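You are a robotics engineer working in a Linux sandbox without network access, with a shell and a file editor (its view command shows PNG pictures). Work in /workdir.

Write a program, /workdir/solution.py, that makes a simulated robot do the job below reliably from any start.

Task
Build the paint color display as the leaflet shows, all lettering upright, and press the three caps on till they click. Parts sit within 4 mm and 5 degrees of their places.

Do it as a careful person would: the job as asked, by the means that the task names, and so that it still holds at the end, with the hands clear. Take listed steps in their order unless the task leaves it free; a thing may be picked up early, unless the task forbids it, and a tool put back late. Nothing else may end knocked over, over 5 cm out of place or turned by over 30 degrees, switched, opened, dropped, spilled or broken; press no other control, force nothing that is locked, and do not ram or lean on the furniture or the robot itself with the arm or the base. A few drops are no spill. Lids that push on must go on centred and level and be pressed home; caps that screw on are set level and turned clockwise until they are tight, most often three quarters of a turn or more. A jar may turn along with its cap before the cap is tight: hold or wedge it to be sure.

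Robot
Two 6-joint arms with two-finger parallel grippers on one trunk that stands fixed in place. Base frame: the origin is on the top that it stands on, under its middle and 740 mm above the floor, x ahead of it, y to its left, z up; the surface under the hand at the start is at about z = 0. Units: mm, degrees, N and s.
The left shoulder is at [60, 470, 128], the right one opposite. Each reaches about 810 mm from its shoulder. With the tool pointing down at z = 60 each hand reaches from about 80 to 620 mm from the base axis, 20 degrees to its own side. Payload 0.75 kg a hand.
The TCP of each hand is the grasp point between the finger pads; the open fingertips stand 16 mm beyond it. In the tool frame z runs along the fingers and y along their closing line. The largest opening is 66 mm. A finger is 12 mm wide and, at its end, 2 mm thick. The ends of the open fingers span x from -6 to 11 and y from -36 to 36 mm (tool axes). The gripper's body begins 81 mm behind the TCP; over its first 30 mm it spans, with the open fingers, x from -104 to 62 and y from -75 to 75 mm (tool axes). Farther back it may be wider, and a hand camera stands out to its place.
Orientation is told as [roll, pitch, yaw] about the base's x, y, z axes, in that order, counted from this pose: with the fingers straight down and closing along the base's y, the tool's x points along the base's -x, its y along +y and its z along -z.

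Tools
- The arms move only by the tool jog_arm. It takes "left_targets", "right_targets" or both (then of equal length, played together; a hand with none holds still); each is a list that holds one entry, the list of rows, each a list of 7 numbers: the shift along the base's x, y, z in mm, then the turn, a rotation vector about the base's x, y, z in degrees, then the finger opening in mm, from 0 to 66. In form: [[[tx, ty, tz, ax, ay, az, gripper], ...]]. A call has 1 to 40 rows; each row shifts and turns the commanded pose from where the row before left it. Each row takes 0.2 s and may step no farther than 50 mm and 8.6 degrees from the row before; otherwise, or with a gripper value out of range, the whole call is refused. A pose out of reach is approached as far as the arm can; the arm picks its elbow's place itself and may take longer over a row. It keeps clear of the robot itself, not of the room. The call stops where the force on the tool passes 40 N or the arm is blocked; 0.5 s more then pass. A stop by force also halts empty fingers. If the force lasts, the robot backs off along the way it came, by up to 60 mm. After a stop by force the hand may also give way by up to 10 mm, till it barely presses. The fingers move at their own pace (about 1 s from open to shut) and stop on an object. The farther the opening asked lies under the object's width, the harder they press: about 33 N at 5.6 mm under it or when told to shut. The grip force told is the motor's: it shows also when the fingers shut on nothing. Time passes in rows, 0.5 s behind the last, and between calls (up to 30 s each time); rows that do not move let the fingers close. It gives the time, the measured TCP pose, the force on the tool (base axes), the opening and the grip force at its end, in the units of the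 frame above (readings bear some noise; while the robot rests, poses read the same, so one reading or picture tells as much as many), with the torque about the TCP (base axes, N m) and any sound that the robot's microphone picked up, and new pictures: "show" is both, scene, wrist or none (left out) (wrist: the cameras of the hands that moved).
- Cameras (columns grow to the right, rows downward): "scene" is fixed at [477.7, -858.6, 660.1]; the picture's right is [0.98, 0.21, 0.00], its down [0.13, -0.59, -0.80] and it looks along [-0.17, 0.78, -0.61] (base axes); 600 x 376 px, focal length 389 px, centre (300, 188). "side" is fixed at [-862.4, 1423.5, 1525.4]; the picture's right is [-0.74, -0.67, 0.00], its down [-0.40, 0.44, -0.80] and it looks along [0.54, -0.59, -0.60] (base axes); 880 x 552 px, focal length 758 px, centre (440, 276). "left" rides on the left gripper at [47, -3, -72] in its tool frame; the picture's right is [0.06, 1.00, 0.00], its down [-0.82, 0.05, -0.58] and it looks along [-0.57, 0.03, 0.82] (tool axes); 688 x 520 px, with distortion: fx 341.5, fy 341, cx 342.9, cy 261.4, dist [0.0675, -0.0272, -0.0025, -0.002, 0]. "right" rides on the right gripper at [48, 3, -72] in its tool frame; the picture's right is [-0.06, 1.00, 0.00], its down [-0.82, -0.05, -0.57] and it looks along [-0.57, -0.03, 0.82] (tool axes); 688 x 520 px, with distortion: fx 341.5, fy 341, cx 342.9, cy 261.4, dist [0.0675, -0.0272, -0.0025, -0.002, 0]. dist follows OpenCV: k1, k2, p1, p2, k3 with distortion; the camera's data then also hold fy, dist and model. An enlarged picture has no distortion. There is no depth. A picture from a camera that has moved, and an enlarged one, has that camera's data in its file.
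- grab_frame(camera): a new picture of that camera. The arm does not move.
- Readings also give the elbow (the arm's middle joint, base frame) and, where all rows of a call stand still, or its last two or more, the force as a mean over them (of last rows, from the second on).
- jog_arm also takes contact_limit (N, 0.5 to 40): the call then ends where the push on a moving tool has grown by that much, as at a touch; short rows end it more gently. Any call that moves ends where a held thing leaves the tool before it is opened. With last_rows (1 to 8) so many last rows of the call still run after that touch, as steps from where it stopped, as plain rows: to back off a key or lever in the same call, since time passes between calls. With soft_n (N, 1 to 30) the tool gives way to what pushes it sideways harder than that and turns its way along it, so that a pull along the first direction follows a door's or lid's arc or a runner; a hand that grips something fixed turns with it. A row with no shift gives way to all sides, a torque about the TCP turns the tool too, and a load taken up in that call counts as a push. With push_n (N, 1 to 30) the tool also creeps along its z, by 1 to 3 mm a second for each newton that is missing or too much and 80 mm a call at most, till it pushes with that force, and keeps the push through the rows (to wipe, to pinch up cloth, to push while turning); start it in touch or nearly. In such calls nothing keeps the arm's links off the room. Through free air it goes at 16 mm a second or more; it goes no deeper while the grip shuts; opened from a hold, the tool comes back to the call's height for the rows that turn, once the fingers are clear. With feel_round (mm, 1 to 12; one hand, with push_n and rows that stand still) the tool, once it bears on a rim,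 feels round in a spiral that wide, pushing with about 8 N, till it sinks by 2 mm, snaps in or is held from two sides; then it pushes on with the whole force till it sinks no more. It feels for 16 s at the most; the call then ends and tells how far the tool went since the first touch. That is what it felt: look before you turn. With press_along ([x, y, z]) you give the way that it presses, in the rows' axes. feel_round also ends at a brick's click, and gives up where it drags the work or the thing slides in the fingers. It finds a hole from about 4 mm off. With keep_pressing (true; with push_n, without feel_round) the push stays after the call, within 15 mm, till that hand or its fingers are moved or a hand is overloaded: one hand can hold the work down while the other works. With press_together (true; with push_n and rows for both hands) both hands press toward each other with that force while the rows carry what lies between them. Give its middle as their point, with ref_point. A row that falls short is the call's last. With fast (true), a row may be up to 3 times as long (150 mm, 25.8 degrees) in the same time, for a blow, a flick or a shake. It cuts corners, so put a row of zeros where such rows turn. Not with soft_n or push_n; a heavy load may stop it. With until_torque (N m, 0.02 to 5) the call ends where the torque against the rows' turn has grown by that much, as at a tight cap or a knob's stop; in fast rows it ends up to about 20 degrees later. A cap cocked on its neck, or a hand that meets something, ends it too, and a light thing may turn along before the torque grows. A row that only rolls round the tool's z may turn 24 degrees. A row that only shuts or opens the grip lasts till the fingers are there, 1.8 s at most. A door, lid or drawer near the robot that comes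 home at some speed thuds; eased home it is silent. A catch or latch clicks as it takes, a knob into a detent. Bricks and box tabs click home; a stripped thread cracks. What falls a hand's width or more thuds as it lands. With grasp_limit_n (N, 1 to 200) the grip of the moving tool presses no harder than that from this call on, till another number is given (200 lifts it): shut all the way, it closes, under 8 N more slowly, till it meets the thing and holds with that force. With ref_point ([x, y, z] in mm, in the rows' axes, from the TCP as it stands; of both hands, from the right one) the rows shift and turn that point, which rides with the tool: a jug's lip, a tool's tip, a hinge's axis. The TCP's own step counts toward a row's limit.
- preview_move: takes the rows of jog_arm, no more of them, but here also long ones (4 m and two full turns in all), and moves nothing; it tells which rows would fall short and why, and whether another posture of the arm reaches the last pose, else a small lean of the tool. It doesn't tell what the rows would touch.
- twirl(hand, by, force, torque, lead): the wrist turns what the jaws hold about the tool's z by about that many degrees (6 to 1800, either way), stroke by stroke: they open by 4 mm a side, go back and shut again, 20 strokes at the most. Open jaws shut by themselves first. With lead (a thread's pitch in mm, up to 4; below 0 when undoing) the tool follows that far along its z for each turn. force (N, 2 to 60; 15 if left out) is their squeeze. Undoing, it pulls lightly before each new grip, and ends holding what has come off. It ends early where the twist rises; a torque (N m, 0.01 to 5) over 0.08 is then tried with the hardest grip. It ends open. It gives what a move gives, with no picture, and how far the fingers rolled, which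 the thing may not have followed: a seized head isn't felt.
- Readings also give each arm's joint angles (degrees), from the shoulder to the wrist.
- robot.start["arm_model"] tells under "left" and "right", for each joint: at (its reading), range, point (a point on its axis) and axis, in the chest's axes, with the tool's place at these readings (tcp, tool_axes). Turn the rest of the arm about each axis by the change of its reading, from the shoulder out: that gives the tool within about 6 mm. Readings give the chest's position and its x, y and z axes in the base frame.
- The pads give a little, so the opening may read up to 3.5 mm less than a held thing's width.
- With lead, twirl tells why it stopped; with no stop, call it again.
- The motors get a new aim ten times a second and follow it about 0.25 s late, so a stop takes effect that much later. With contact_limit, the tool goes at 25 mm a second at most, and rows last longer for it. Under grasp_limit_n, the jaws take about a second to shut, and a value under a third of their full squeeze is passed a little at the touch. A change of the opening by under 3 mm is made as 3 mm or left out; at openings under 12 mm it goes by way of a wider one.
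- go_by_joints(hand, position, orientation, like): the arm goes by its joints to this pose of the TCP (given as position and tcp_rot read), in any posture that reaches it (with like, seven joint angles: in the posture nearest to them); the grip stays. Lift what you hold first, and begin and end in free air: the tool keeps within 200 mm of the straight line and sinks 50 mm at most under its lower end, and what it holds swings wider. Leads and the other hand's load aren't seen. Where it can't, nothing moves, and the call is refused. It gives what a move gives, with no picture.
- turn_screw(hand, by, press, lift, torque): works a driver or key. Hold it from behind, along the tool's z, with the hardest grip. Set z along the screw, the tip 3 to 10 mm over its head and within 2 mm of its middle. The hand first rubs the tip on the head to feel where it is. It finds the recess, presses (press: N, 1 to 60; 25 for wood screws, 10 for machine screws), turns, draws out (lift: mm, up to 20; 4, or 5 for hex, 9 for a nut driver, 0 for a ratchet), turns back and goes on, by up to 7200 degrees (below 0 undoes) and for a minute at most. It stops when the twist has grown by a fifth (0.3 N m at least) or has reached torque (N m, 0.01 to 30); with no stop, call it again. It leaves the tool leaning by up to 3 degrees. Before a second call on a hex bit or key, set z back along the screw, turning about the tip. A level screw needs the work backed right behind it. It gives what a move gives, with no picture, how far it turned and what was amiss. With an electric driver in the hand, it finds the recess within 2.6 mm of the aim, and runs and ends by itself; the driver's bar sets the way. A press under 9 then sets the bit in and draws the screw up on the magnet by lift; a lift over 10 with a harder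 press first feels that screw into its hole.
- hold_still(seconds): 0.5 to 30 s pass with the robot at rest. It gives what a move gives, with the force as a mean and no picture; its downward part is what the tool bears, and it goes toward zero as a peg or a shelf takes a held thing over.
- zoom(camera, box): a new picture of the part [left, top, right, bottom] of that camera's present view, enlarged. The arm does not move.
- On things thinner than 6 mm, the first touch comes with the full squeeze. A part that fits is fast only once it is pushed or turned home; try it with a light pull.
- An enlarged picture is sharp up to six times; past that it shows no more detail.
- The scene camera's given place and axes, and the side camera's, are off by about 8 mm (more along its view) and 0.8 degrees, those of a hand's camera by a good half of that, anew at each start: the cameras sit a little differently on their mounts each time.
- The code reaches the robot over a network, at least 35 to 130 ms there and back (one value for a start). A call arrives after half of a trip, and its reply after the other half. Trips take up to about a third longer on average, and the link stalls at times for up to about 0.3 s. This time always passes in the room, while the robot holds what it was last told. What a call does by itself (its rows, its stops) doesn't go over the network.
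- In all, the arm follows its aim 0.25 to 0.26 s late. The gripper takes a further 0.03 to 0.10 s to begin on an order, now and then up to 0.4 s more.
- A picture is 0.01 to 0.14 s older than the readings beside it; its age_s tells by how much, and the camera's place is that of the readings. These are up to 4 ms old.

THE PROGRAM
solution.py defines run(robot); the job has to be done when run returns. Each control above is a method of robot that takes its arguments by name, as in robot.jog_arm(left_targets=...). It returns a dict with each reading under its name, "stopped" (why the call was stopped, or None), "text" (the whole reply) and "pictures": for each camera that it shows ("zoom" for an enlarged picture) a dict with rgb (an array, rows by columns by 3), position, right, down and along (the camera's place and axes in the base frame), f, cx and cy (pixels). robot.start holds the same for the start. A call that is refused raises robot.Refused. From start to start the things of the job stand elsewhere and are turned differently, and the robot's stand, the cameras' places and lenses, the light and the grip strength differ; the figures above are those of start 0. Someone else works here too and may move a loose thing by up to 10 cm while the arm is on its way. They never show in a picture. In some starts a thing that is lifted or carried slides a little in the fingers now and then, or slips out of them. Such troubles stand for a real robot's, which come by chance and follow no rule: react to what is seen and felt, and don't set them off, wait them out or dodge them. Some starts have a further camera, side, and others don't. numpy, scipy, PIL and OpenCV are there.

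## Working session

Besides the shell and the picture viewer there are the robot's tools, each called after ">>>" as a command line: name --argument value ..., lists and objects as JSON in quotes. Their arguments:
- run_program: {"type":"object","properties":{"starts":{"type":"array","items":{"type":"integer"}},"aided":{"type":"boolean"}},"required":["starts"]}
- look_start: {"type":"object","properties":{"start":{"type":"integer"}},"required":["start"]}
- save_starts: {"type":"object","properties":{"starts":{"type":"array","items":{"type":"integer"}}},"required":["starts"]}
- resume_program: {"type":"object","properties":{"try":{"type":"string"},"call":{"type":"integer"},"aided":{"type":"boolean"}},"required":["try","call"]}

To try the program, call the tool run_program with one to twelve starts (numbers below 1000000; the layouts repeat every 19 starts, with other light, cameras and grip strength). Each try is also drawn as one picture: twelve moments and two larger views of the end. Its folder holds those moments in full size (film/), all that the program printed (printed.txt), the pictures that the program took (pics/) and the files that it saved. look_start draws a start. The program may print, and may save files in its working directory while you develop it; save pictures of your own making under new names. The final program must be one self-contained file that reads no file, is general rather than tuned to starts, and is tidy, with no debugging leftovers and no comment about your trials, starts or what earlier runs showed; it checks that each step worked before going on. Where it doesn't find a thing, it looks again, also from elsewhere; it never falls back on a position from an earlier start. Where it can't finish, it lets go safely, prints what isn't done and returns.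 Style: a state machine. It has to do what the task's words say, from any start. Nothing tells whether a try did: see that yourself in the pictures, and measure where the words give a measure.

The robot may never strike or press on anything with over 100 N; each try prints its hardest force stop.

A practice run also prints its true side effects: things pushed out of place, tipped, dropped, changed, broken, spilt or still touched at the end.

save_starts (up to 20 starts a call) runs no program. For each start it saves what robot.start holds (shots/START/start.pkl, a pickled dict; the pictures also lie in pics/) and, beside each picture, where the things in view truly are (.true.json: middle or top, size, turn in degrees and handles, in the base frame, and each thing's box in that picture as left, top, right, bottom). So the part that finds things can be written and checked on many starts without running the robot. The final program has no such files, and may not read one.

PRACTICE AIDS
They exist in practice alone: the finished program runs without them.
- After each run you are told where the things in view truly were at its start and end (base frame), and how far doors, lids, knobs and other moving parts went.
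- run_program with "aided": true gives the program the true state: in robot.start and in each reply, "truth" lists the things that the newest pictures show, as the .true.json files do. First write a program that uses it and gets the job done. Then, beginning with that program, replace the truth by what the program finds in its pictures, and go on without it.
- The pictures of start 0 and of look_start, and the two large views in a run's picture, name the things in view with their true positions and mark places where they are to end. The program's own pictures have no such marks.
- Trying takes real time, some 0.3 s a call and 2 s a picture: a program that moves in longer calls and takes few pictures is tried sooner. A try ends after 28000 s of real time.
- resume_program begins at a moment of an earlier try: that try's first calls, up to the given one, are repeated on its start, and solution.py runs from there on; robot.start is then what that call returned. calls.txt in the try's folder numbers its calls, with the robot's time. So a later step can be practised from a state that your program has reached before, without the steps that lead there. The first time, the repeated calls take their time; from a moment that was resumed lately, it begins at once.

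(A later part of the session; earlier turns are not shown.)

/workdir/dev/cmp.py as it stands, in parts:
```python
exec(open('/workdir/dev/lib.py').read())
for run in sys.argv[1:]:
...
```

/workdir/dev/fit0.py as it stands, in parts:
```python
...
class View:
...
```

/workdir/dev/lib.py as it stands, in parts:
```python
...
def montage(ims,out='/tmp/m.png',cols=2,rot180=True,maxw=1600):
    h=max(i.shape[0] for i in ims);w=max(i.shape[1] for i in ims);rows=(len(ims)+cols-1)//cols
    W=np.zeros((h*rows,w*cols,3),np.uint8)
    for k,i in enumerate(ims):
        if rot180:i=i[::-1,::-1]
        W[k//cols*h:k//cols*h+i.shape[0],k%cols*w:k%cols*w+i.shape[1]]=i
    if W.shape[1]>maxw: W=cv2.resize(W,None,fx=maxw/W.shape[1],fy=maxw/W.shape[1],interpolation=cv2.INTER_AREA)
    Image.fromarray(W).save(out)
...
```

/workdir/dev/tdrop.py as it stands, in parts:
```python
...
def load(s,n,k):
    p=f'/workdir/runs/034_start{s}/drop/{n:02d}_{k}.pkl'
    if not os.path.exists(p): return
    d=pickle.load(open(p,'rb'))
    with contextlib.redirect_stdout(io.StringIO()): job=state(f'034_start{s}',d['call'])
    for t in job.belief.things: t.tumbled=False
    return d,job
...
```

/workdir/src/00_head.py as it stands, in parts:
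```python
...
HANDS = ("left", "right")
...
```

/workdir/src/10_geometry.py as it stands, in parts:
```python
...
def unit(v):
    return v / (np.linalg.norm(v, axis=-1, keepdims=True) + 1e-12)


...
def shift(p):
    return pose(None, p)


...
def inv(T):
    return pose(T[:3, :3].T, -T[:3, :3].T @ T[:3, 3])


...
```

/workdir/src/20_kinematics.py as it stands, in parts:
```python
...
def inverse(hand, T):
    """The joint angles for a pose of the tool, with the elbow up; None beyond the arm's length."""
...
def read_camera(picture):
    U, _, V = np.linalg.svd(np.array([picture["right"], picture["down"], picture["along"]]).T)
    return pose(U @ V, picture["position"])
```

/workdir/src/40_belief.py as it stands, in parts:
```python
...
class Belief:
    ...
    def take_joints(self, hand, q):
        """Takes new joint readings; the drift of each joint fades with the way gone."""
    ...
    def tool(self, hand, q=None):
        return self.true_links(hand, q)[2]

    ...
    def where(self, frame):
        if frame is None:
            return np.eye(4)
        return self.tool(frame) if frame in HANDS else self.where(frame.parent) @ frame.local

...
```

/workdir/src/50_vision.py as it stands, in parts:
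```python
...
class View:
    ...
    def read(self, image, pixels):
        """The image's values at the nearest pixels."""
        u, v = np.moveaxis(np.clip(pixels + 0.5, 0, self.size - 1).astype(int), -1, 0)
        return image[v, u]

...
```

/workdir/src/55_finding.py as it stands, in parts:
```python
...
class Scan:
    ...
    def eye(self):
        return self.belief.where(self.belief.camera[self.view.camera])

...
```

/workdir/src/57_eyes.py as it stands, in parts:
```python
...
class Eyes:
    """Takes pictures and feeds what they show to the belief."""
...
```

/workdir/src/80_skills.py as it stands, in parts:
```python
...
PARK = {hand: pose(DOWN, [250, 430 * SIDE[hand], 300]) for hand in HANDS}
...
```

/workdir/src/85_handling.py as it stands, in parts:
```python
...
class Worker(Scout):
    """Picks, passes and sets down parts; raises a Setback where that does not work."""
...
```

View /tmp/m.png

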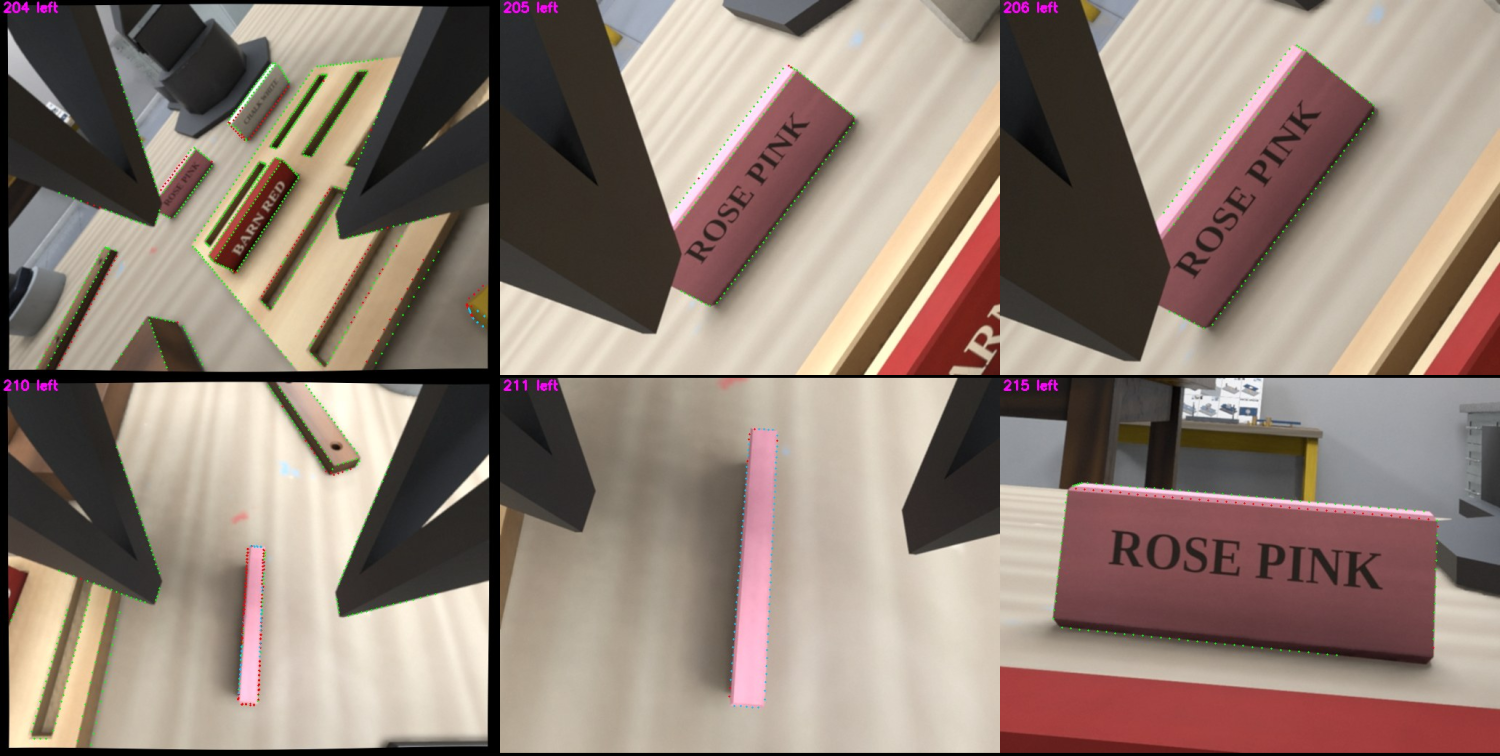

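```bash
cd /workdir; cat src/50_vision*; cat dev/lib.py | head -50
```

```text
# ---------------------------------------------------------------------------- fitting edges

class View:
    """A picture, freed of distortion."""

    def __init__(self, camera, picture):
        self.camera, self.f = camera, picture["f"]
        self.centre = np.array([picture["cx"], picture["cy"]])
        self.rgb = np.ascontiguousarray(picture["rgb"])
        self.size = np.array(self.rgb.shape[1::-1])
        self.valid = np.ones(self.rgb.shape[:2], np.uint8)
        if picture.get("dist") is not None:
            K = np.array([[self.f, 0, self.centre[0]], [0, self.f, self.centre[1]], [0, 0, 1]])
            lens = K.copy()
            lens[1, 1] = picture.get("fy", self.f)
            dist = np.asarray(picture["dist"], float)
            self.rgb, self.valid = (cv2.undistort(image, lens, dist, None, K) for image in (self.rgb, self.valid))
        self.valid = cv2.erode(self.valid, np.ones((7, 7)), borderValue=0) > 0
        self.tones = cv2.GaussianBlur(np.sqrt(self.rgb.astype(np.float32) + 8), (0, 0), 0.7)
        red, green, blue = cv2.split(np.log(cv2.GaussianBlur(self.rgb.astype(np.float32), (0, 0), 1.0) + 4))
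        self.tints = cv2.merge([red - green, blue - green, (red + green + blue) / 3])

    def pixels(self, points):
        """Where points, given in the camera's frame, lie in the picture."""
        return points[..., :2] / np.maximum(points[..., 2:], 1.0) * self.f + self.centre

    def rays(self, pixels):
        flat = (np.asarray(pixels, float) - self.centre) / self.f
        return np.concatenate([flat, np.ones(flat.shape[:-1] + (1,))], -1)

    def read(self, image, pixels):
        """The image's values at the nearest pixels."""
        u, v = np.moveaxis(np.clip(pixels + 0.5, 0, self.size - 1).astype(int), -1, 0)
        return image[v, u]

    def steps(self, pixels, normals, reach, count):
        """The strongest steps of colour along each normal: their offsets and strengths."""
        across, along = np.arange(-reach - 2, reach + 3), np.arange(-2, 3) * 1.2
        grid = (pixels[:, None, None] + across[:, None, None] * normals[:, None, None]
                + along[:, None] * (normals[:, None, None, ::-1] * [1, -1]))
        grid = grid.reshape(len(pixels), -1, 2).astype(np.float32)
        profile = cv2.remap(self.tones, grid, None, cv2.INTER_LINEAR, borderMode=cv2.BORDER_REPLICATE)
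        profile = profile.reshape(len(pixels), len(across), len(along), 3).mean(2)
        slope = np.linalg.norm(profile[:, 2:] - profile[:, :-2], axis=2)
        before, here, after = slope[:, :-2], slope[:, 1:-1], slope[:, 2:]
        peaks = np.where((here >= before) & (here > after), here, 0)
        exact = np.clip((before - after) / np.minimum(2 * (before - 2 * here + after), -1e-6), -0.5, 0.5)
        best = np.argsort(-peaks, 1)[:, :count]
        return best - reach + np.take_along_axis(exact, best, 1), np.take_along_axis(peaks, best, 1)


class Fit:
    """Fits a thing's edges to a view.  Poses are those of the thing in the camera's frame."""

    def __init__(self, scan, thing, slack=0.0):
        belief, view, self.slack = scan.belief, scan.view, slack
        self.belief, self.view, self.thing, self.mask = belief, view, thing, scan.mask(thing)
        self.camera = belief.camera[view.camera]
        self.expected = belief.relative(thing, self.camera)[0]
        self.prior = belief.doubt(thing, self.camera) + slack
        self.screens = belief.screens(view.camera, thing).at(inv(belief.where(self.camera))).grown(0.5)
        self.pose, self.information, self.support, self.count = self.expected, None, 0.0, 0
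        self.filled = self.shown = 1.0

    def _sample(self):
        """Lays points on the visible edges, with their normals in the picture and the Jacobian."""
        view, T, shape = self.view, self.pose, self.thing.shape
        scale = view.f / max(np.linalg.norm(T[:3, 3]), 80.0)
        eye = inv(T)[:3, 3]
        rows = shape.outline(eye, max(5 / scale, 2.0))
        points = apply(T, rows[:, :3])
        pixels = view.pixels(points)
        keep = (points[:, 2] > 25) & view.read(view.valid, pixels)
        if keep.any():
            keep[keep] = ~(self.screens.hide(np.zeros(3), points[keep], 2.5)
                           | shape.boxes.grown(-0.9).hide(eye, rows[keep, :3]) & bool(shape.edges))
        tangents = view.pixels(points + 0.1 * rows[:, 3:6] @ T[:3, :3].T) - pixels
        keep &= np.linalg.norm(tangents, axis=1) > 0.025 * scale
        rows, points, self.pixels = rows[keep], points[keep], pixels[keep]
        self.normals = unit(tangents[keep])[:, ::-1] * [1, -1]
        slope = np.c_[self.normals, -(self.normals * points[:, :2]).sum(1) / points[:, 2]]
        slope = (slope * view.f / points[:, 2:]) @ T[:3, :3]
        self.J = np.c_[slope, np.cross(rows[:, :3], slope)]
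        self.outward = np.sign((slope * rows[:, 6:9]).sum(1))
        self.edge = rows[:, 9].astype(int)
        self.bias = np.hypot(0.25, rows[:, 10] * view.f / points[:, 2])
        self.count = len(rows)
        return self.count >= 10

    def _likeness(self, offsets):
        """How well the colours on both sides of each step suit the edge, from 0 to 1."""
        sides = offsets[..., None] + [-4, -2, 2, 4]
        own = self.view.read(self.mask, self.pixels[:, None, None] + sides[..., None] * self.normals[:, None, None])
        before, after, outward = own[..., :2].mean(2), own[..., 2:].mean(2), self.outward[:, None]
        return np.where(outward, np.maximum(outward * (before - after), 0), np.minimum(before, after))

    def _search(self, covariance, starts, rng):
        """Moves the pose to where most edge points meet a step, trying from many starts."""
        extent = np.sqrt(((self.J @ covariance) * self.J).sum(1))
        reach = int(np.clip(3 * np.percentile(extent, 92) + 3, 4, 90))
        offsets, strength = self.view.steps(self.pixels, self.normals, reach, 3 if reach < 12 else 6)
        clear = np.clip((strength - 0.12) / 0.5, 0, 1) ** 0.7 * (0.8 + 0.2 * np.minimum(strength / 3, 1))
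        worth = clear * (0.35 + 0.65 * self._likeness(offsets))
        x = rng.multivariate_normal(np.zeros(6), covariance, starts, method="cholesky") * 1.2
        x[0] = 0
        stiffness, pull = np.linalg.inv(self.prior), untwist(inv(self.pose) @ self.expected)
        share = np.bincount(self.edge)[self.edge]
        outer = (self.J[:, :, None] * self.J[:, None]).reshape(-1, 36)
        for width in np.geomspace(max(reach / 6, 1.2), 0.7, 7):
            miss = offsets[None] - (x @ self.J.T)[..., None]
            match = worth / (1 + miss ** 2 / (width ** 2 + 2 * self.bias[:, None] ** 2)) ** 2
            choice = match.argmax(2)[..., None]
            match, miss = (np.take_along_axis(a, choice, 2)[..., 0] for a in (match, miss))
            weight = match / (0.3 * width ** 2 + 0.5 * share * self.bias ** 2)
            information = (weight @ outer).reshape(-1, 6, 6)
            force = (weight * miss) @ self.J + (pull - x) @ stiffness
            x += np.linalg.solve(information + stiffness, force[..., None])[..., 0]
        score = (match / np.sqrt(share)).sum(1) - 0.25 * (((x - pull) @ stiffness) * (x - pull)).sum(1)
        best = score.argmax()
        self.pose, self.information = self.pose @ twist(x[best]), information[best]
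        self.match = (clear / (1 + (offsets - (self.J @ x[best])[:, None]) ** 2
                               / (0.8 + 2 * self.bias[:, None] ** 2)) ** 2).max(1)
        self.support = self.match.mean()

    def vagueness(self):
        """By how many pixels the thing's edges may be off; None if they are out of sight."""
        return np.median(np.sqrt(((self.J @ self.prior) * self.J).sum(1))) if self._sample() else None

    def run(self, start=None):
        """Searches round the expected pose, or near a given one; returns the edges' support."""
        rng, covariance = np.random.default_rng(0), self.prior
        if start is not None:
            sight = np.r_[unit(inv(start)[:3, 3]), 0, 0, 0]
            near = spread(1.5 + 0.04 * self.thing.shape.size, 3.0) + np.outer(sight, sight) * 15 ** 2
            gain = near @ np.linalg.inv(near + self.prior)
            self.pose, covariance = start @ twist(gain @ untwist(inv(start) @ self.expected)), near - gain @ near
        for starts, narrowing in ((120, 1.0), (30, 0.1), (10, 0.01), (1, 1e-4)):
            if not self._sample():
                self.support = 0.0
                break
            self._search((covariance + covariance.T) * narrowing / 2 + spread(1e-3, 1e-3), starts, rng)
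        return self.support

    @property
    def surprise(self):
        """How far the fit lies from the expected pose, in standard deviations."""
        x = untwist(inv(self.expected) @ self.pose)
        return np.sqrt(x @ np.linalg.solve(self.prior, x))

    @property
    def posterior(self):
        return np.linalg.inv(self.information + np.linalg.inv(self.prior))

    @property
    def merit(self):
        return self.support * self.filled ** 2 * np.sqrt(self.count) - 0.1 * self.surprise ** 2

    def accept(self):
        self.belief.loosen(self.thing, self.slack)
        self.belief.correct(self.thing, self.camera, self.pose, self.information)
"""loads the src modules as one namespace, plus drawing helpers"""
import glob,pickle,sys,time
for _f in sorted(glob.glob('/workdir/src/[0-9]*.py')): exec(compile(open(_f).read(),_f,'exec'))
from PIL import Image
np.set_printoptions(precision=2,suppress=True,linewidth=200)
def montage(ims,out='/tmp/m.png',cols=2,rot180=True,maxw=1600):
    h=max(i.shape[0] for i in ims);w=max(i.shape[1] for i in ims);rows=(len(ims)+cols-1)//cols
    W=np.zeros((h*rows,w*cols,3),np.uint8)
    for k,i in enumerate(ims):
        if rot180:i=i[::-1,::-1]
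        W[k//cols*h:k//cols*h+i.shape[0],k%cols*w:k%cols*w+i.shape[1]]=i
    if W.shape[1]>maxw: W=cv2.resize(W,None,fx=maxw/W.shape[1],fy=maxw/W.shape[1],interpolation=cv2.INTER_AREA)
    Image.fromarray(W).save(out)
def bright(v,g=1.3): return np.clip(v.rgb*g,0,255).astype(np.uint8)
def draw_fit(im,f,s=1):
    if f.count>=10 and hasattr(f,'match') and len(f.match)==len(f.pixels):
        for u,m in zip(f.pixels,f.match): cv2.circle(im,tuple(np.round((u+.5)*s-.5).astype(int)),1,(0,255,0) if m>.4 else (255,0,0),-1)
def draw_boxes(im,v,B,col=(255,255,0)):
    S=np.array(list(itertools.product((-1,1),repeat=3)))
    for c,R,h in zip(B.centre,B.axes,B.half):
        P=c+(S*h)@R.T
        for i in range(8):
            for b in(1,2,4):
                if not i&b and P[i,2]>5 and P[i|b,2]>5:
                    cv2.line(im,*[tuple(np.clip(np.round(v.pixels(P[k])),-9999,9999).astype(int)) for k in(i,i|b)],col,1)
KIND={'display plinth':'plinth','grooved post':'post','top rail':'rail','china post cap':'cap','title sign':'sign'}
def kind_of(t): return KIND.get(t['name'],'slat' if 'slat' in t['name'] else None)
def truth_pose(t):
    R=rot(Z*t['yaw']*DEG)
    if t.get('tilt',0)>60: R=R@rot(X*np.pi/2)
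    return pose(R,t['centre'])
def start_of(s):
    return pickle.load(open(f'/workdir/shots/{s%19}/start.pkl','rb'))
def plot(series,w=520,h=400,title=''):
    im=np.full((h,w,3),255,np.uint8); A=np.vstack(series); lo,hi=A.min(0),A.max(0); hi=np.maximum(hi,lo+1e-9)
    f=lambda p:(int(30+(p[0]-lo[0])/(hi[0]-lo[0])*(w-45)),int(h-20-(p[1]-lo[1])/(hi[1]-lo[1])*(h-45)))
    for S,c in zip(series,itertools.cycle([(0,0,255),(255,0,0),(0,150,0),(0,0,0),(200,120,0)])):
        for p,q in zip(S,S[1:]): cv2.line(im,f(p),f(q),c,1)
        for p in S: cv2.circle(im,f(p),2,c,-1)
    cv2.putText(im,f'{title} x {lo[0]:.2f}..{hi[0]:.2f} y {lo[1]:.2f}..{hi[1]:.2f}',(5,14),0,.45,(0,0,0)); return im
import re,json
def truth_of(s):
    out=[];cur=None
    for l in open('/workdir/dev/truth.txt'):
        if l.startswith('start'): cur=int(l.split()[1]); continue
        if cur==s%19:
            m=re.match(r'\s*(.*?)\s+\[(.*?)\] \[(.*?)\] yaw (\S+) tilt (\S+)',l)
            out.append(dict(name=m[1],centre=np.array(eval(m[2])),yaw=float(m[4]),tilt=float(m[5])))
    return out
def load_belief(path,s):
```

```bash
cd /workdir; ls runs/049_start532014/pics | grep png | tr '\n' ' '; echo; cat runs/049_start532014/pics/$(ls runs/049_start532014/pics | grep json | sed -n 45p)
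```

```text
000_left.png 000_right.png 000_scene.png 000_side.png 012_right.png 013_zoom.png 014_zoom.png 018_right.png 019_zoom.png 023_right.png 024_zoom.png 028_right.png 029_zoom.png 033_right.png 037_right.png 038_zoom.png 042_right.png 043_zoom.png 046_right.png 053_left.png 054_zoom.png 055_zoom.png 059_left.png 060_zoom.png 061_zoom.png 065_left.png 069_left.png 070_zoom.png 071_zoom.png 072_zoom.png 073_zoom.png 077_left.png 078_zoom.png 079_zoom.png 083_left.png 084_zoom.png 085_zoom.png 089_left.png 090_zoom.png 093_left.png 097_scene.png 098_side.png 099_zoom.png 103_right.png 104_zoom.png 108_right.png 109_zoom.png 114_right.png 115_zoom.png 116_right.png 122_scene.png 123_side.png 127_right.png 128_zoom.png 132_right.png 133_zoom.png 138_right.png 139_zoom.png 140_right.png 144_scene.png 145_zoom.png 146_side.png 149_left.png 150_zoom.png 154_left.png 155_zoom.png 160_left.png 161_zoom.png 162_left.png 165_scene.png 166_side.png 169_right.png 173_right.png 174_zoom.png 175_zoom.png 178_right.png 182_right.png 187_right.png 188_zoom.png 192_right.png 193_zoom.png 197_right.png 198_zoom.png 199_right.png 202_scene.png 203_side.png 206_right.png 209_right.png 213_right.png 214_zoom.png 217_right.png 223_right.png 224_zoom.png 227_right.png 228_zoom.png 231_right.png 232_zoom.png 233_right.png 237_scene.png 238_side.png 241_left.png 242_zoom.png 
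{"position": [479.7, -393.9, 253.7], "right": [0.9902, 0.128, -0.0567], "down": [0.0914, -0.8977, -0.4311], "along": [-0.1061, 0.4217, -0.9005], "f": 624.9, "cx": 342.7, "cy": 377.6, "age_s": 0.04}
```

```bash
cd /workdir; cat > /tmp/mm.py <<'E'
exec(open('/workdir/dev/lib.py').read())
run=sys.argv[1]; ims=[]
for n in sys.argv[2:]:
    f=glob.glob(f'/workdir/runs/{run}/pics/{int(n):03d}_*.png')[0]
    im=np.array(Image.open(f).convert('RGB')); im=cv2.resize(im,(688,520)) if im.shape[1]!=688 else im
    im=np.ascontiguousarray(im[::-1,::-1] if 'scene' not in f and 'side' not in f else im); cv2.putText(im,f.split('/')[-1][:-4],(4,20),0,.7,(255,0,255),2); ims.append(im)
montage(ims,cols=3 if len(ims)>4 else 2,rot180=False,maxw=1500)
E
cp /tmp/mm.py dev/mm.py; python dev/mm.py 049_start532014 103 104 108 109 114 115 127 128 132
```

```text
(no output)
```

View /tmp/m.png

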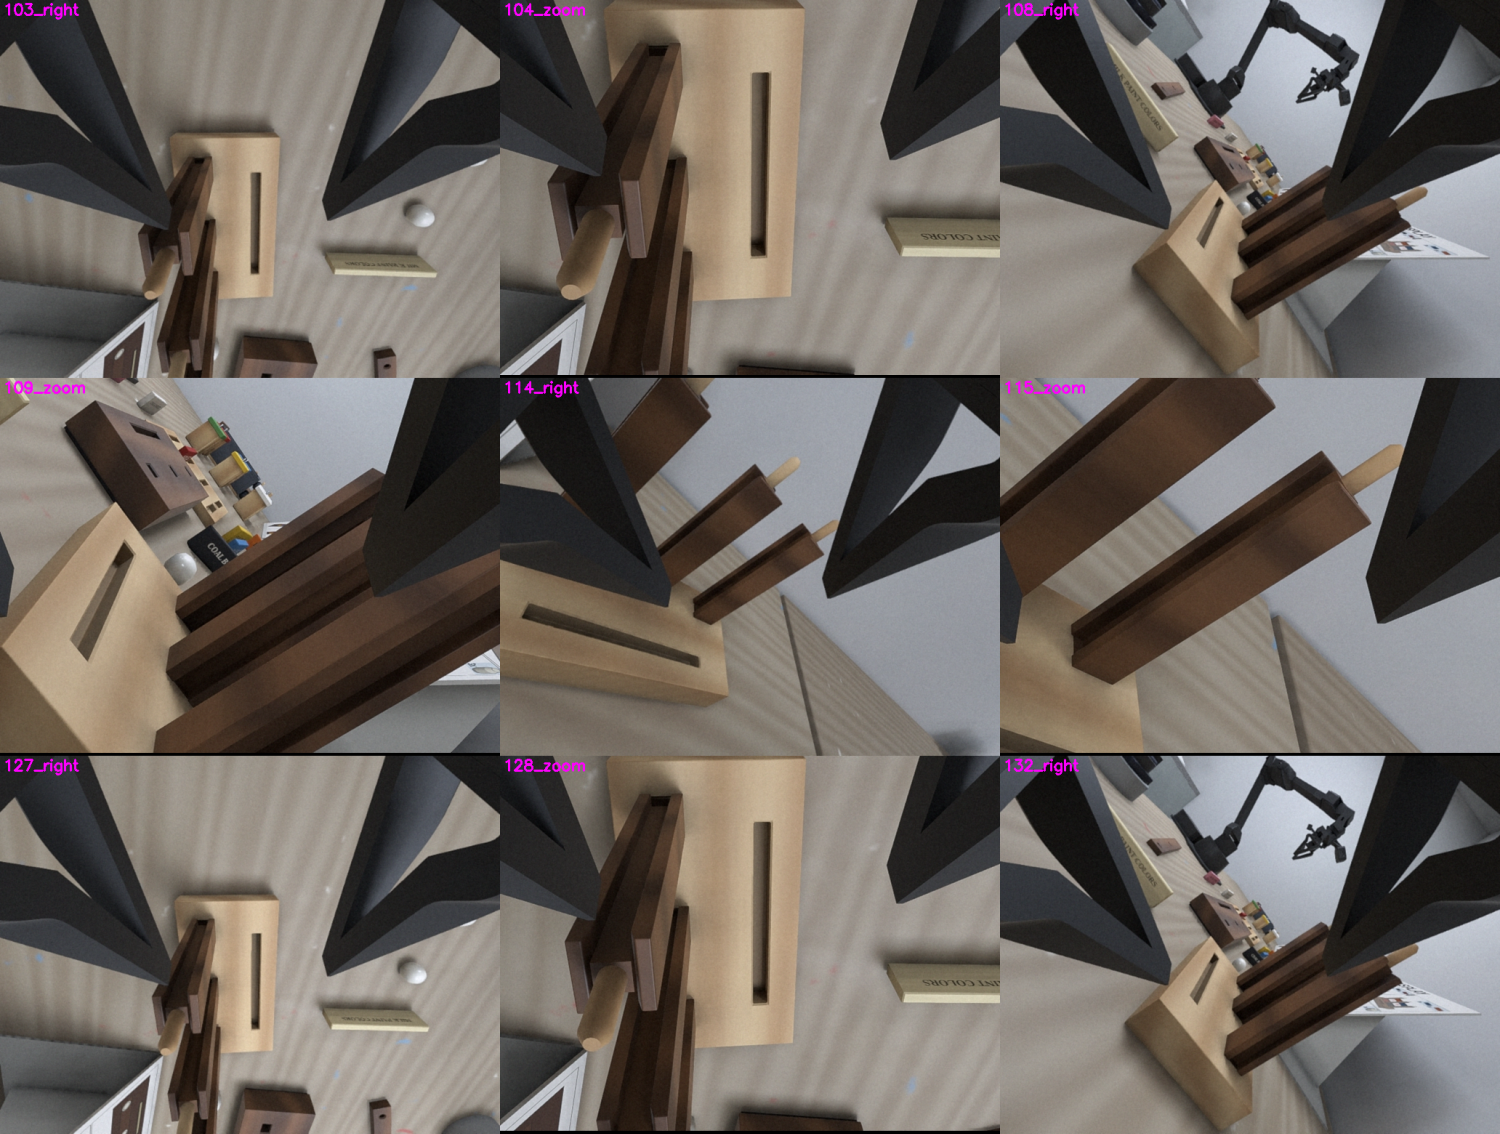

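```bash
cd /workdir; cat src/20_kinematics* | sed -n 1,103p; sed -n 1,60p src/60_motion*; cat runs/049_start532014/pics/103_right.json; cat runs/049_start532014/pics/097_scene.json; grep -n "def read_" -A4 src/10_geometry*
```

```text
# ---------------------------------------------------------------------------- the arms' build
# Joints: yaw, shoulder, elbow, forearm roll, wrist pitch, tool roll.

SHOULDER = {hand: np.array([60.0, 470.0 * SIDE[hand], 128.1]) for hand in HANDS}
UPPER_ARM, BEND, FOREARM, HAND = 305.9, 11.216 * DEG, 299.83, 199.8
JOINT_LOW = np.array([-120, -85, 22, -165, 14, -170]) * DEG
JOINT_HIGH = np.array([120, 66, 165, 165, 120, 170]) * DEG
DOWN = np.diag([-1.0, 1.0, -1.0])

PALM = Boxes.of((-19, 24, -75, 75, -106, -81), (24, 32, -75, 75, -106, -98), (24, 63, -9, 9, -96, -72),
                (-104, 24, -26, 26, -150, -106), (-45, -19, -24, 24, -106, -90), (-35, 35, -38, 38, -215, -140))
FINGER = ((-3, 9, 0, 4, 8, 16), (-6, 12, 0, 7, 0, 8), (-9, 14, 0, 10, -10, 0), (-12, 17, 0.5, 13, -20, -10),
          (-20, 25, 1, 22, -40, -20), (-26, 30, 2, 27, -58, -40), (-21, 26, 2, 27.5, -81, -58))
UPPER_BOX = Boxes.of((-30, 30, -45, 45, 90, UPPER_ARM + 30))
FORE_BOX = Boxes.of((-30, 30, -42, 42, -30, FOREARM + 10))
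MAST = Boxes.of((-50, 50, -50, 50, 0, 250), (-120, 30, -50, 50, 250, 700))
ARM_FEET = Boxes.join(Boxes.of((-98, 98, -40, 40, 0, 15), (-62, 62, -26, 26, 15, 95)).at(
    pose(rot(Z * k * 45 * DEG), SHOULDER[hand] * [1, 1, 0])) for hand in HANDS for k in range(4))

TABLE = Boxes.of((-200, 900, -1200, 1200, -50, 0), (-100, 900, 670, 1200, 0, 120), (-100, 900, -1200, -690, 0, 120))


def links(hand, q):
    """The poses of upper arm, forearm and tool, and each joint's axis with a point on it."""
    base = rot(Z * q[0])
    upper = pose(base @ rot(Y * (q[1] + BEND)), SHOULDER[hand])
    fore = pose(base @ rot(Y * (q[1] + q[2])), apply(upper, Z * UPPER_ARM))
    wrist = apply(fore, Z * FOREARM)
    rolled = fore[:3, :3] @ rot(Z * q[3])
    R = rolled @ rot(Y * q[4]) @ rot(Z * q[5])
    axes = np.array([Z, base[:, 1], base[:, 1], fore[:3, 2], rolled[:, 1], R[:, 2]])
    points = np.array([SHOULDER[hand], SHOULDER[hand], fore[:3, 3], wrist, wrist, wrist])
    return upper, fore, pose(R, wrist + HAND * R[:, 2]), axes, points


def forward(hand, q):
    return links(hand, q)[2]


def inverse(hand, T):
    """The joint angles for a pose of the tool, with the elbow up; None beyond the arm's length."""
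    wrist = T[:3, 3] - HAND * T[:3, 2] - SHOULDER[hand]
    cosine = (wrist @ wrist - UPPER_ARM ** 2 - FOREARM ** 2) / (2 * UPPER_ARM * FOREARM)
    if abs(cosine) > 1:
        return None
    fold = np.arccos(cosine)
    yaw = np.arctan2(wrist[1], wrist[0])
    lean = (np.arctan2(np.hypot(*wrist[:2]), wrist[2])
            - np.arctan2(FOREARM * np.sin(fold), UPPER_ARM + FOREARM * cosine))
    M = (rot(Z * yaw) @ rot(Y * (lean + fold))).T @ T[:3, :3]
    return np.array([yaw, lean - BEND, fold + BEND, np.arctan2(M[1, 2], M[0, 2]),
                     np.arccos(np.clip(M[2, 2], -1, 1)), np.arctan2(M[2, 1], -M[2, 0])])


def joint_room(q):
    """How far the joints are from the ends of the ranges in use; negative beyond them."""
    return -1.0 if q is None else min((q - JOINT_LOW).min(), (JOINT_HIGH - q).min())


def foot_room(hand, tool):
    """How far the fingertips are from the zone round the arm's foot that the robot keeps them out of."""
    return np.linalg.norm(apply(tool, [(0, -33, 6), (0, 33, 6)]) - (SHOULDER[hand] - 70 * Z), axis=1).min() - 113


def strain(q):
    """How awkward a posture is, with the elbow counting most; infinite beyond the ranges in use."""
    if joint_room(q) < 0:
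        return np.inf
    lack = np.maximum(1 - np.minimum(q - JOINT_LOW, JOINT_HIGH - q) / ([15, 10, 38, 15, 15, 15] * np.array(DEG)), 0)
    return lack ** 2 @ [1, 1, 3, 1, 1, 1]


@functools.lru_cache(256)
def finger_boxes(opening):
    g = opening / 2
    return Boxes.of(*[(x0, x1, s * (g + y0), s * (g + y1), z0, z1)
                      for s in (1, -1) for x0, x1, y0, y1, z0, z1 in FINGER])


@functools.lru_cache(256)
def gripper_boxes(opening):
    return Boxes.join([finger_boxes(opening), PALM])


def read_tool(reading, hand):
    roll, pitch, yaw = np.radians(reading[hand + "_tcp_rot"])
    return pose(rot(Z * yaw) @ rot(Y * pitch) @ rot(X * roll) @ DOWN, reading[hand + "_position"])


def read_joints(reading, hand):
    """The joint angles that agree best with their rounded readings and with the tool's."""
    q = np.radians(reading[hand + "_joint angles"])[[0, 1, 3, 4, 5, 6]]
    q[[0, 3, 5]] *= -SIDE[hand]
    _, _, tool, axes, points = links(hand, q)
    T, scale = read_tool(reading, hand), 0.6 * DEG
    J = np.c_[np.cross(axes, tool[:3, 3] - points) * scale, axes].T
    miss = np.r_[(T[:3, 3] - tool[:3, 3]) * scale, unrot(T[:3, :3] @ tool[:3, :3].T)]
    return q + np.linalg.solve(J.T @ J + np.eye(6), J.T @ miss)


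def read_camera(picture):
    U, _, V = np.linalg.svd(np.array([picture["right"], picture["down"], picture["along"]]).T)
    return pose(U @ V, picture["position"])
# ---------------------------------------------------------------------------- moving the arms

class Arms:
    """Moves the arms along paths of joint readings.

    Friction holds each joint short of its aim, so the aim leads by an amount that depends on
    the way the joint turns.  The amounts are trimmed as the arm is seen to move, for long moves
    and for fine ones apart.
    """

    def __init__(self, robot, belief):
        self.robot, self.belief = robot, belief
        self.reading = robot.start
        self.aim = dict(belief.joints)
        self.anchored = dict.fromkeys(HANDS, False)
        self.way = {hand: np.zeros(6, int) for hand in HANDS}
        self.trim = {hand: np.zeros((2, 6)) for hand in HANDS}
        self.fine = {hand: np.array([[0, -0.17, -0.35, 0, 0, 0], [0, 0.05, -0.15, 0, 0, 0]]) * DEG for hand in HANDS}
        self.grip = dict.fromkeys(HANDS, OPEN)
        self.heard = ""

    def _take(self, reply):
        self.reading = reply
        self.heard += str(reply.get("heard") or "")
        for hand in HANDS:
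            self.belief.take_joints(hand, read_joints(reply, hand))
            self.belief.opening[hand] = reply[hand + "_gripper_width"]

    @staticmethod
    def _leads(q):
        """How far the aim has to lie beyond each joint for it to turn down (row 0) or up (row 1)."""
        reach = UPPER_ARM * np.sin(q[1] + BEND) + FOREARM * np.sin(q[1] + q[2])
        return np.array([[-0.13, -0.0056 * (reach - 70), -0.55, -0.13, -0.16, -0.2],
                         [0.15, -0.002 * (reach - 300), -0.03, 0.18, 0.14, 0.2]]) * DEG

    def _lead(self, hand, q, way):
        return (self._leads(q) + self.trim[hand])[way, np.arange(6)]

    def _play(self, hand, aims, **options):
        """Sends aims as rows; raises a Setback if the robot does not go through with them."""
        rows, T = [], forward(hand, self.aim[hand])
        for aim in aims:
            before, T = T, forward(hand, aim)
            step, spin = T[:3, 3] - before[:3, 3], unrot(T[:3, :3] @ before[:3, :3].T) / DEG
            parts = int(max(np.linalg.norm(step) / 49, np.linalg.norm(spin) / 8.5)) + 1
            rows += [[*(step / parts).tolist(), *(spin / parts).tolist(), float(self.grip[hand])]] * parts
        for first in range(0, len(rows), 40):
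            self._take(self.robot.jog_arm(**{hand + "_targets": [rows[first:first + 40]]}, **options))
            trouble = self.reading["stopped"] or next((key for key in self.reading if "out of reach" in key), None)
            if trouble:
                self.aim[hand], self.anchored[hand] = self.belief.joints[hand], False
                raise Setback(f"the {hand} arm stopped: {trouble}")
        self.aim[hand] = aims[-1]

    def anchor(self, hand):
        """Makes the robot's commanded pose known, by giving it outright.  For free air."""
        if self.anchored[hand]:
            return
        aim = self.belief.joints[hand] + self._lead(hand, self.belief.joints[hand], np.ones(6, int)) / 2
        T = forward(hand, aim)
{"position": [479.6, -393.9, 253.5], "right": [0.9902, 0.1279, -0.0573], "down": [0.091, -0.8976, -0.4313], "along": [-0.1066, 0.4218, -0.9003], "f": 341.5, "cx": 342.9, "cy": 261.4, "fy": 341.0, "dist": [0.0675, -0.0272, -0.0025, -0.002, 0], "model": "radial", "age_s": 0.018}{"position": [-239.8, -529.0, 1253.9], "right": [0.6843, -0.7292, 0.0], "down": [-0.5926, -0.5561, -0.5827], "along": [0.425, 0.3988, -0.8127], "f": 516.5, "cx": 300.0, "cy": 188.0, "age_s": 0.027}
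```

>>> save_starts --starts '[532014,494012]'

```text
shots/532014: start.pkl, pics/000_scene.true.json, pics/000_right.true.json, pics/000_left.true.json, pics/000_side.true.json
shots/494012: start.pkl, pics/000_scene.true.json, pics/000_right.true.json, pics/000_left.true.json, pics/000_side.true.json
```

```bash
cd /workdir; cat > dev/replay.py <<'E'
"""replays the wide pictures of a tidy run through Eyes.study: R=Replay(run); R.study(n)"""
exec(open('/workdir/dev/lib.py').read())
import os
def say(*a): pass
def picture(f):
    d=json.load(open(f[:-4]+'.json')); d['rgb']=np.array(Image.open(f).convert('RGB')); return d
class Replay:
    class Refused(Exception): pass
    def __init__(s,run):
        s.run=run; s.files=[f for f in sorted(glob.glob(f'/workdir/runs/{run}/pics/*.png'),key=lambda f:int(f.split('/')[-1].split('_')[0])) if '/000_' not in f]
        s.start=pickle.load(open(f"/workdir/shots/{run.split('start')[1]}/start.pkl",'rb')); s.start.pop('truth',None)
        s.w=Worker(s); s.b=s.w.belief; s.e=s.w.eyes
    def num(s,f): return int(f.split('/')[-1].split('_')[0])
    def wides(s,a=0,b=9999): return [s.num(f) for f in s.files if 'zoom' not in f and a<=s.num(f)<=b]
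    def at(s,n):
        k=next(k for k,f in enumerate(s.files) if s.num(f)==n); s.f=s.files[k]; s.cam=s.f.split('_')[-1][:-4]; s.pic=picture(s.f)
        s.zooms=[picture(f) for f in itertools.takewhile(lambda f:'zoom' in f,s.files[k+1:])] if s.cam!='zoom' else []
        if s.cam in HANDS:
            s.b.take_joints(s.cam,inverse(s.cam,read_camera(s.pic)@inv(s.b.mount[s.cam])))
        return s.cam
    def park(s,hand): s.b.take_joints(hand,inverse(hand,PARK[hand]))
    def grab_frame(s,camera): return dict(pictures={camera:s.pic})
    def zoom(s,camera,box):
        v=View(camera,s.pic); W,H=v.size; k=W/(box[2]-box[0]); f=v.f*k; c=(v.centre+.5-box[:2])*k-.5
        for z in s.zooms:
            if np.hypot(*((np.array([W,H])/2-[z['cx'],z['cy']])/z['f']-(np.array([W,H])/2-c)/f))*f<0.15*W and .7<z['f']/f<1.4: return dict(pictures=dict(zoom=z))
        rgb=cv2.warpAffine(v.rgb,np.array([[k,0,c[0]-k*v.centre[0]],[0,k,c[1]-k*v.centre[1]]]),(int(W),int(H)),flags=cv2.INTER_CUBIC)
        return dict(pictures=dict(zoom=dict(rgb=rgb,f=f,cx=c[0],cy=c[1])))
    def study(s,n,cal=True): return s.e.study(s.at(n),cal)
    def show(s,name):
        return [(np.round(s.b.where(t)[:3,3]).tolist(),round(np.degrees(np.arctan2(*s.b.where(t)[1::-1,0])))) for t in s.b.things if t.name==name and t.known]
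E
cat > /tmp/r1.py <<'E'
exec(open('/workdir/dev/replay.py').read())
R=Replay('049_start532014'); R.park('left')
for n in R.wides(0,103):
    if n==53: R.park('right')
    if n==97: R.park('left')
    sc,un=R.study(n,n<100); print(n,R.cam,R.show('holder'),R.show('post'),{t.name:round(v) for t,v in R.e.fronts.items()},[t.name for t in un])
E
time python /tmp/r1.py
```

```text
12 right [] [] {'plinth': 0, 'holder': 0} []
18 right [] [] {'plinth': 0, 'holder': 0} []
23 right [([450.0, -256.0, 14.0], -83)] [([466.0, -188.0, 93.0], -83), ([473.0, -253.0, 93.0], -83), ([481.0, -319.0, 93.0], -83)] {'plinth': 9, 'holder': 0} ['cap']
28 right [([455.0, -260.0, 14.0], -82)] [([471.0, -192.0, 93.0], -82), ([480.0, -257.0, 93.0], -82), ([488.0, -322.0, 93.0], -83)] {'plinth': 9, 'holder': 84} []
33 right [([457.0, -261.0, 14.0], -82)] [([472.0, -192.0, 93.0], -81), ([482.0, -258.0, 93.0], -82), ([491.0, -323.0, 93.0], -82)] {'plinth': 9, 'holder': 254} []
37 right [([456.0, -261.0, 14.0], -82)] [([472.0, -192.0, 93.0], -81), ([481.0, -258.0, 93.0], -82), ([490.0, -323.0, 93.0], -83)] {'plinth': 9, 'holder': 254} []
42 right [([456.0, -261.0, 14.0], -82)] [([472.0, -192.0, 93.0], -81), ([481.0, -258.0, 93.0], -82), ([490.0, -323.0, 93.0], -83)] {'plinth': 9, 'holder': 254} ['holder', 'sign', 'blue']
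46 right [([458.0, -261.0, 14.0], -82)] [([474.0, -192.0, 93.0], -81), ([483.0, -258.0, 93.0], -82), ([493.0, -324.0, 93.0], -82)] {'plinth': 9, 'holder': 254} ['blue']
53 left [([457.0, -258.0, 14.0], -81)] [([472.0, -189.0, 93.0], -80), ([482.0, -255.0, 93.0], -81), ([492.0, -320.0, 93.0], -82)] {'plinth': 58, 'holder': 254} ['rail', 'sign']
59 left [([455.0, -256.0, 14.0], -81)] [([469.0, -186.0, 93.0], -79), ([480.0, -252.0, 93.0], -81), ([490.0, -317.0, 93.0], -81)] {'plinth': 114, 'holder': 254} []
65 left [([453.0, -253.0, 14.0], -80)] [([467.0, -184.0, 93.0], -79), ([478.0, -249.0, 93.0], -80), ([489.0, -315.0, 93.0], -81)] {'plinth': 122, 'holder': 254} ['rail', 'post', 'post', 'cap']
69 left [([454.0, -253.0, 14.0], -80)] [([467.0, -184.0, 93.0], -79), ([478.0, -249.0, 93.0], -80), ([490.0, -314.0, 93.0], -81)] {'plinth': 127, 'holder': 254} ['rail']
77 left [([454.0, -253.0, 14.0], -80)] [([467.0, -183.0, 93.0], -79), ([478.0, -249.0, 93.0], -80), ([490.0, -314.0, 93.0], -81)] {'plinth': 139, 'holder': 254} []
83 left [([453.0, -253.0, 14.0], -80)] [([467.0, -183.0, 93.0], -79), ([478.0, -249.0, 93.0], -80), ([490.0, -314.0, 93.0], -81)] {'plinth': 139, 'holder': 254} []
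89 left [([453.0, -253.0, 14.0], -80)] [([467.0, -183.0, 93.0], -79), ([478.0, -249.0, 93.0], -80), ([490.0, -314.0, 93.0], -81)] {'plinth': 139, 'holder': 254} []
93 left [([453.0, -253.0, 14.0], -80)] [([467.0, -183.0, 93.0], -79), ([478.0, -249.0, 93.0], -80), ([490.0, -314.0, 93.0], -81)] {'plinth': 140, 'holder': 254} ['leaflet']
97 scene [([454.0, -252.0, 14.0], -80)] [([467.0, -183.0, 93.0], -79), ([478.0, -248.0, 93.0], -80), ([490.0, -313.0, 93.0], -80)] {'plinth': 164, 'holder': 254} ['cap', 'cap']
98 side [([454.0, -252.0, 14.0], -80)] [([467.0, -182.0, 93.0], -79), ([479.0, -248.0, 93.0], -80), ([490.0, -313.0, 93.0], -80)] {'plinth': 164, 'holder': 254} ['rail', 'cap']
103 right [([455.0, -253.0, 14.0], -80)] [([468.0, -183.0, 93.0], -79), ([479.0, -249.0, 93.0], -80), ([491.0, -314.0, 93.0], -80)] {'plinth': 164, 'holder': 254} ['cap']
real	0m21.886s
user	0m22.286s
sys	0m0.444s
```

```bash
cd /workdir; cat > /tmp/r2.py <<'E'
exec(open('/workdir/dev/replay.py').read())
R=Replay('049_start532014')
for grp in ((104,109,115),(128,133,139),(150,155,161),(188,193,198),(224,228,232)):
    A=np.zeros((3,3));bb=np.zeros(3)
    for n in grp:
        p=picture(glob.glob(f'/workdir/runs/{R.run}/pics/{n:03d}_*.png')[0]); C=read_camera(p); H,W=p['rgb'].shape[:2]
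        d=unit(C[:3,:3]@[(W/2-p['cx'])/p['f'],(H/2-p['cy'])/p['f'],1]); M=np.eye(3)-np.outer(d,d); A+=M; bb+=M@C[:3,3]
    print(grp,np.linalg.solve(A,bb))
for n in (103,127,149,187,223):
    cam=R.at(n); T=R.b.tool(cam); print(n,cam,T[:3,3],(T@shift(Z*78))[:3,3],T[:3,:3].T.round(2).tolist())
E
python /tmp/r2.py;  python dev/mm.py 049_start532014 149 150 155 187 188 193 223 224 241
```

```text
(104, 109, 115) [ 460.32 -295.62  104.99]
(128, 133, 139) [ 460.58 -294.54  106.42]
(150, 155, 161) [364.73 446.59 105.73]
(188, 193, 198) [ 475.97 -273.82   95.15]
(224, 228, 232) [ 492.91 -271.23  111.38]
103 right [ 470.85 -355.45  177.53] [ 459.99 -288.24  139.47] [[-0.07, 0.48, 0.87], [0.99, 0.16, -0.01], [-0.14, 0.86, -0.49]]
127 right [ 474.28 -365.23  186.83] [ 463.31 -297.66  149.45] [[-0.07, 0.47, 0.88], [0.99, 0.16, -0.01], [-0.14, 0.87, -0.48]]
149 left [380.43 444.85 217.01] [380.08 443.42 139.03] [[-0.06, 1.0, -0.02], [1.0, 0.06, -0.01], [-0.0, -0.02, -1.0]]
187 right [ 501.76 -396.18  102.49] [ 493.27 -328.49   64.68] [[0.06, -0.48, -0.87], [-0.99, -0.12, -0.0], [-0.11, 0.87, -0.48]]
223 right [ 504.5  -392.61   75.99] [ 493.55 -317.75   57.01] [[0.02, -0.24, -0.97], [-0.99, -0.14, 0.01], [-0.14, 0.96, -0.24]]
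```

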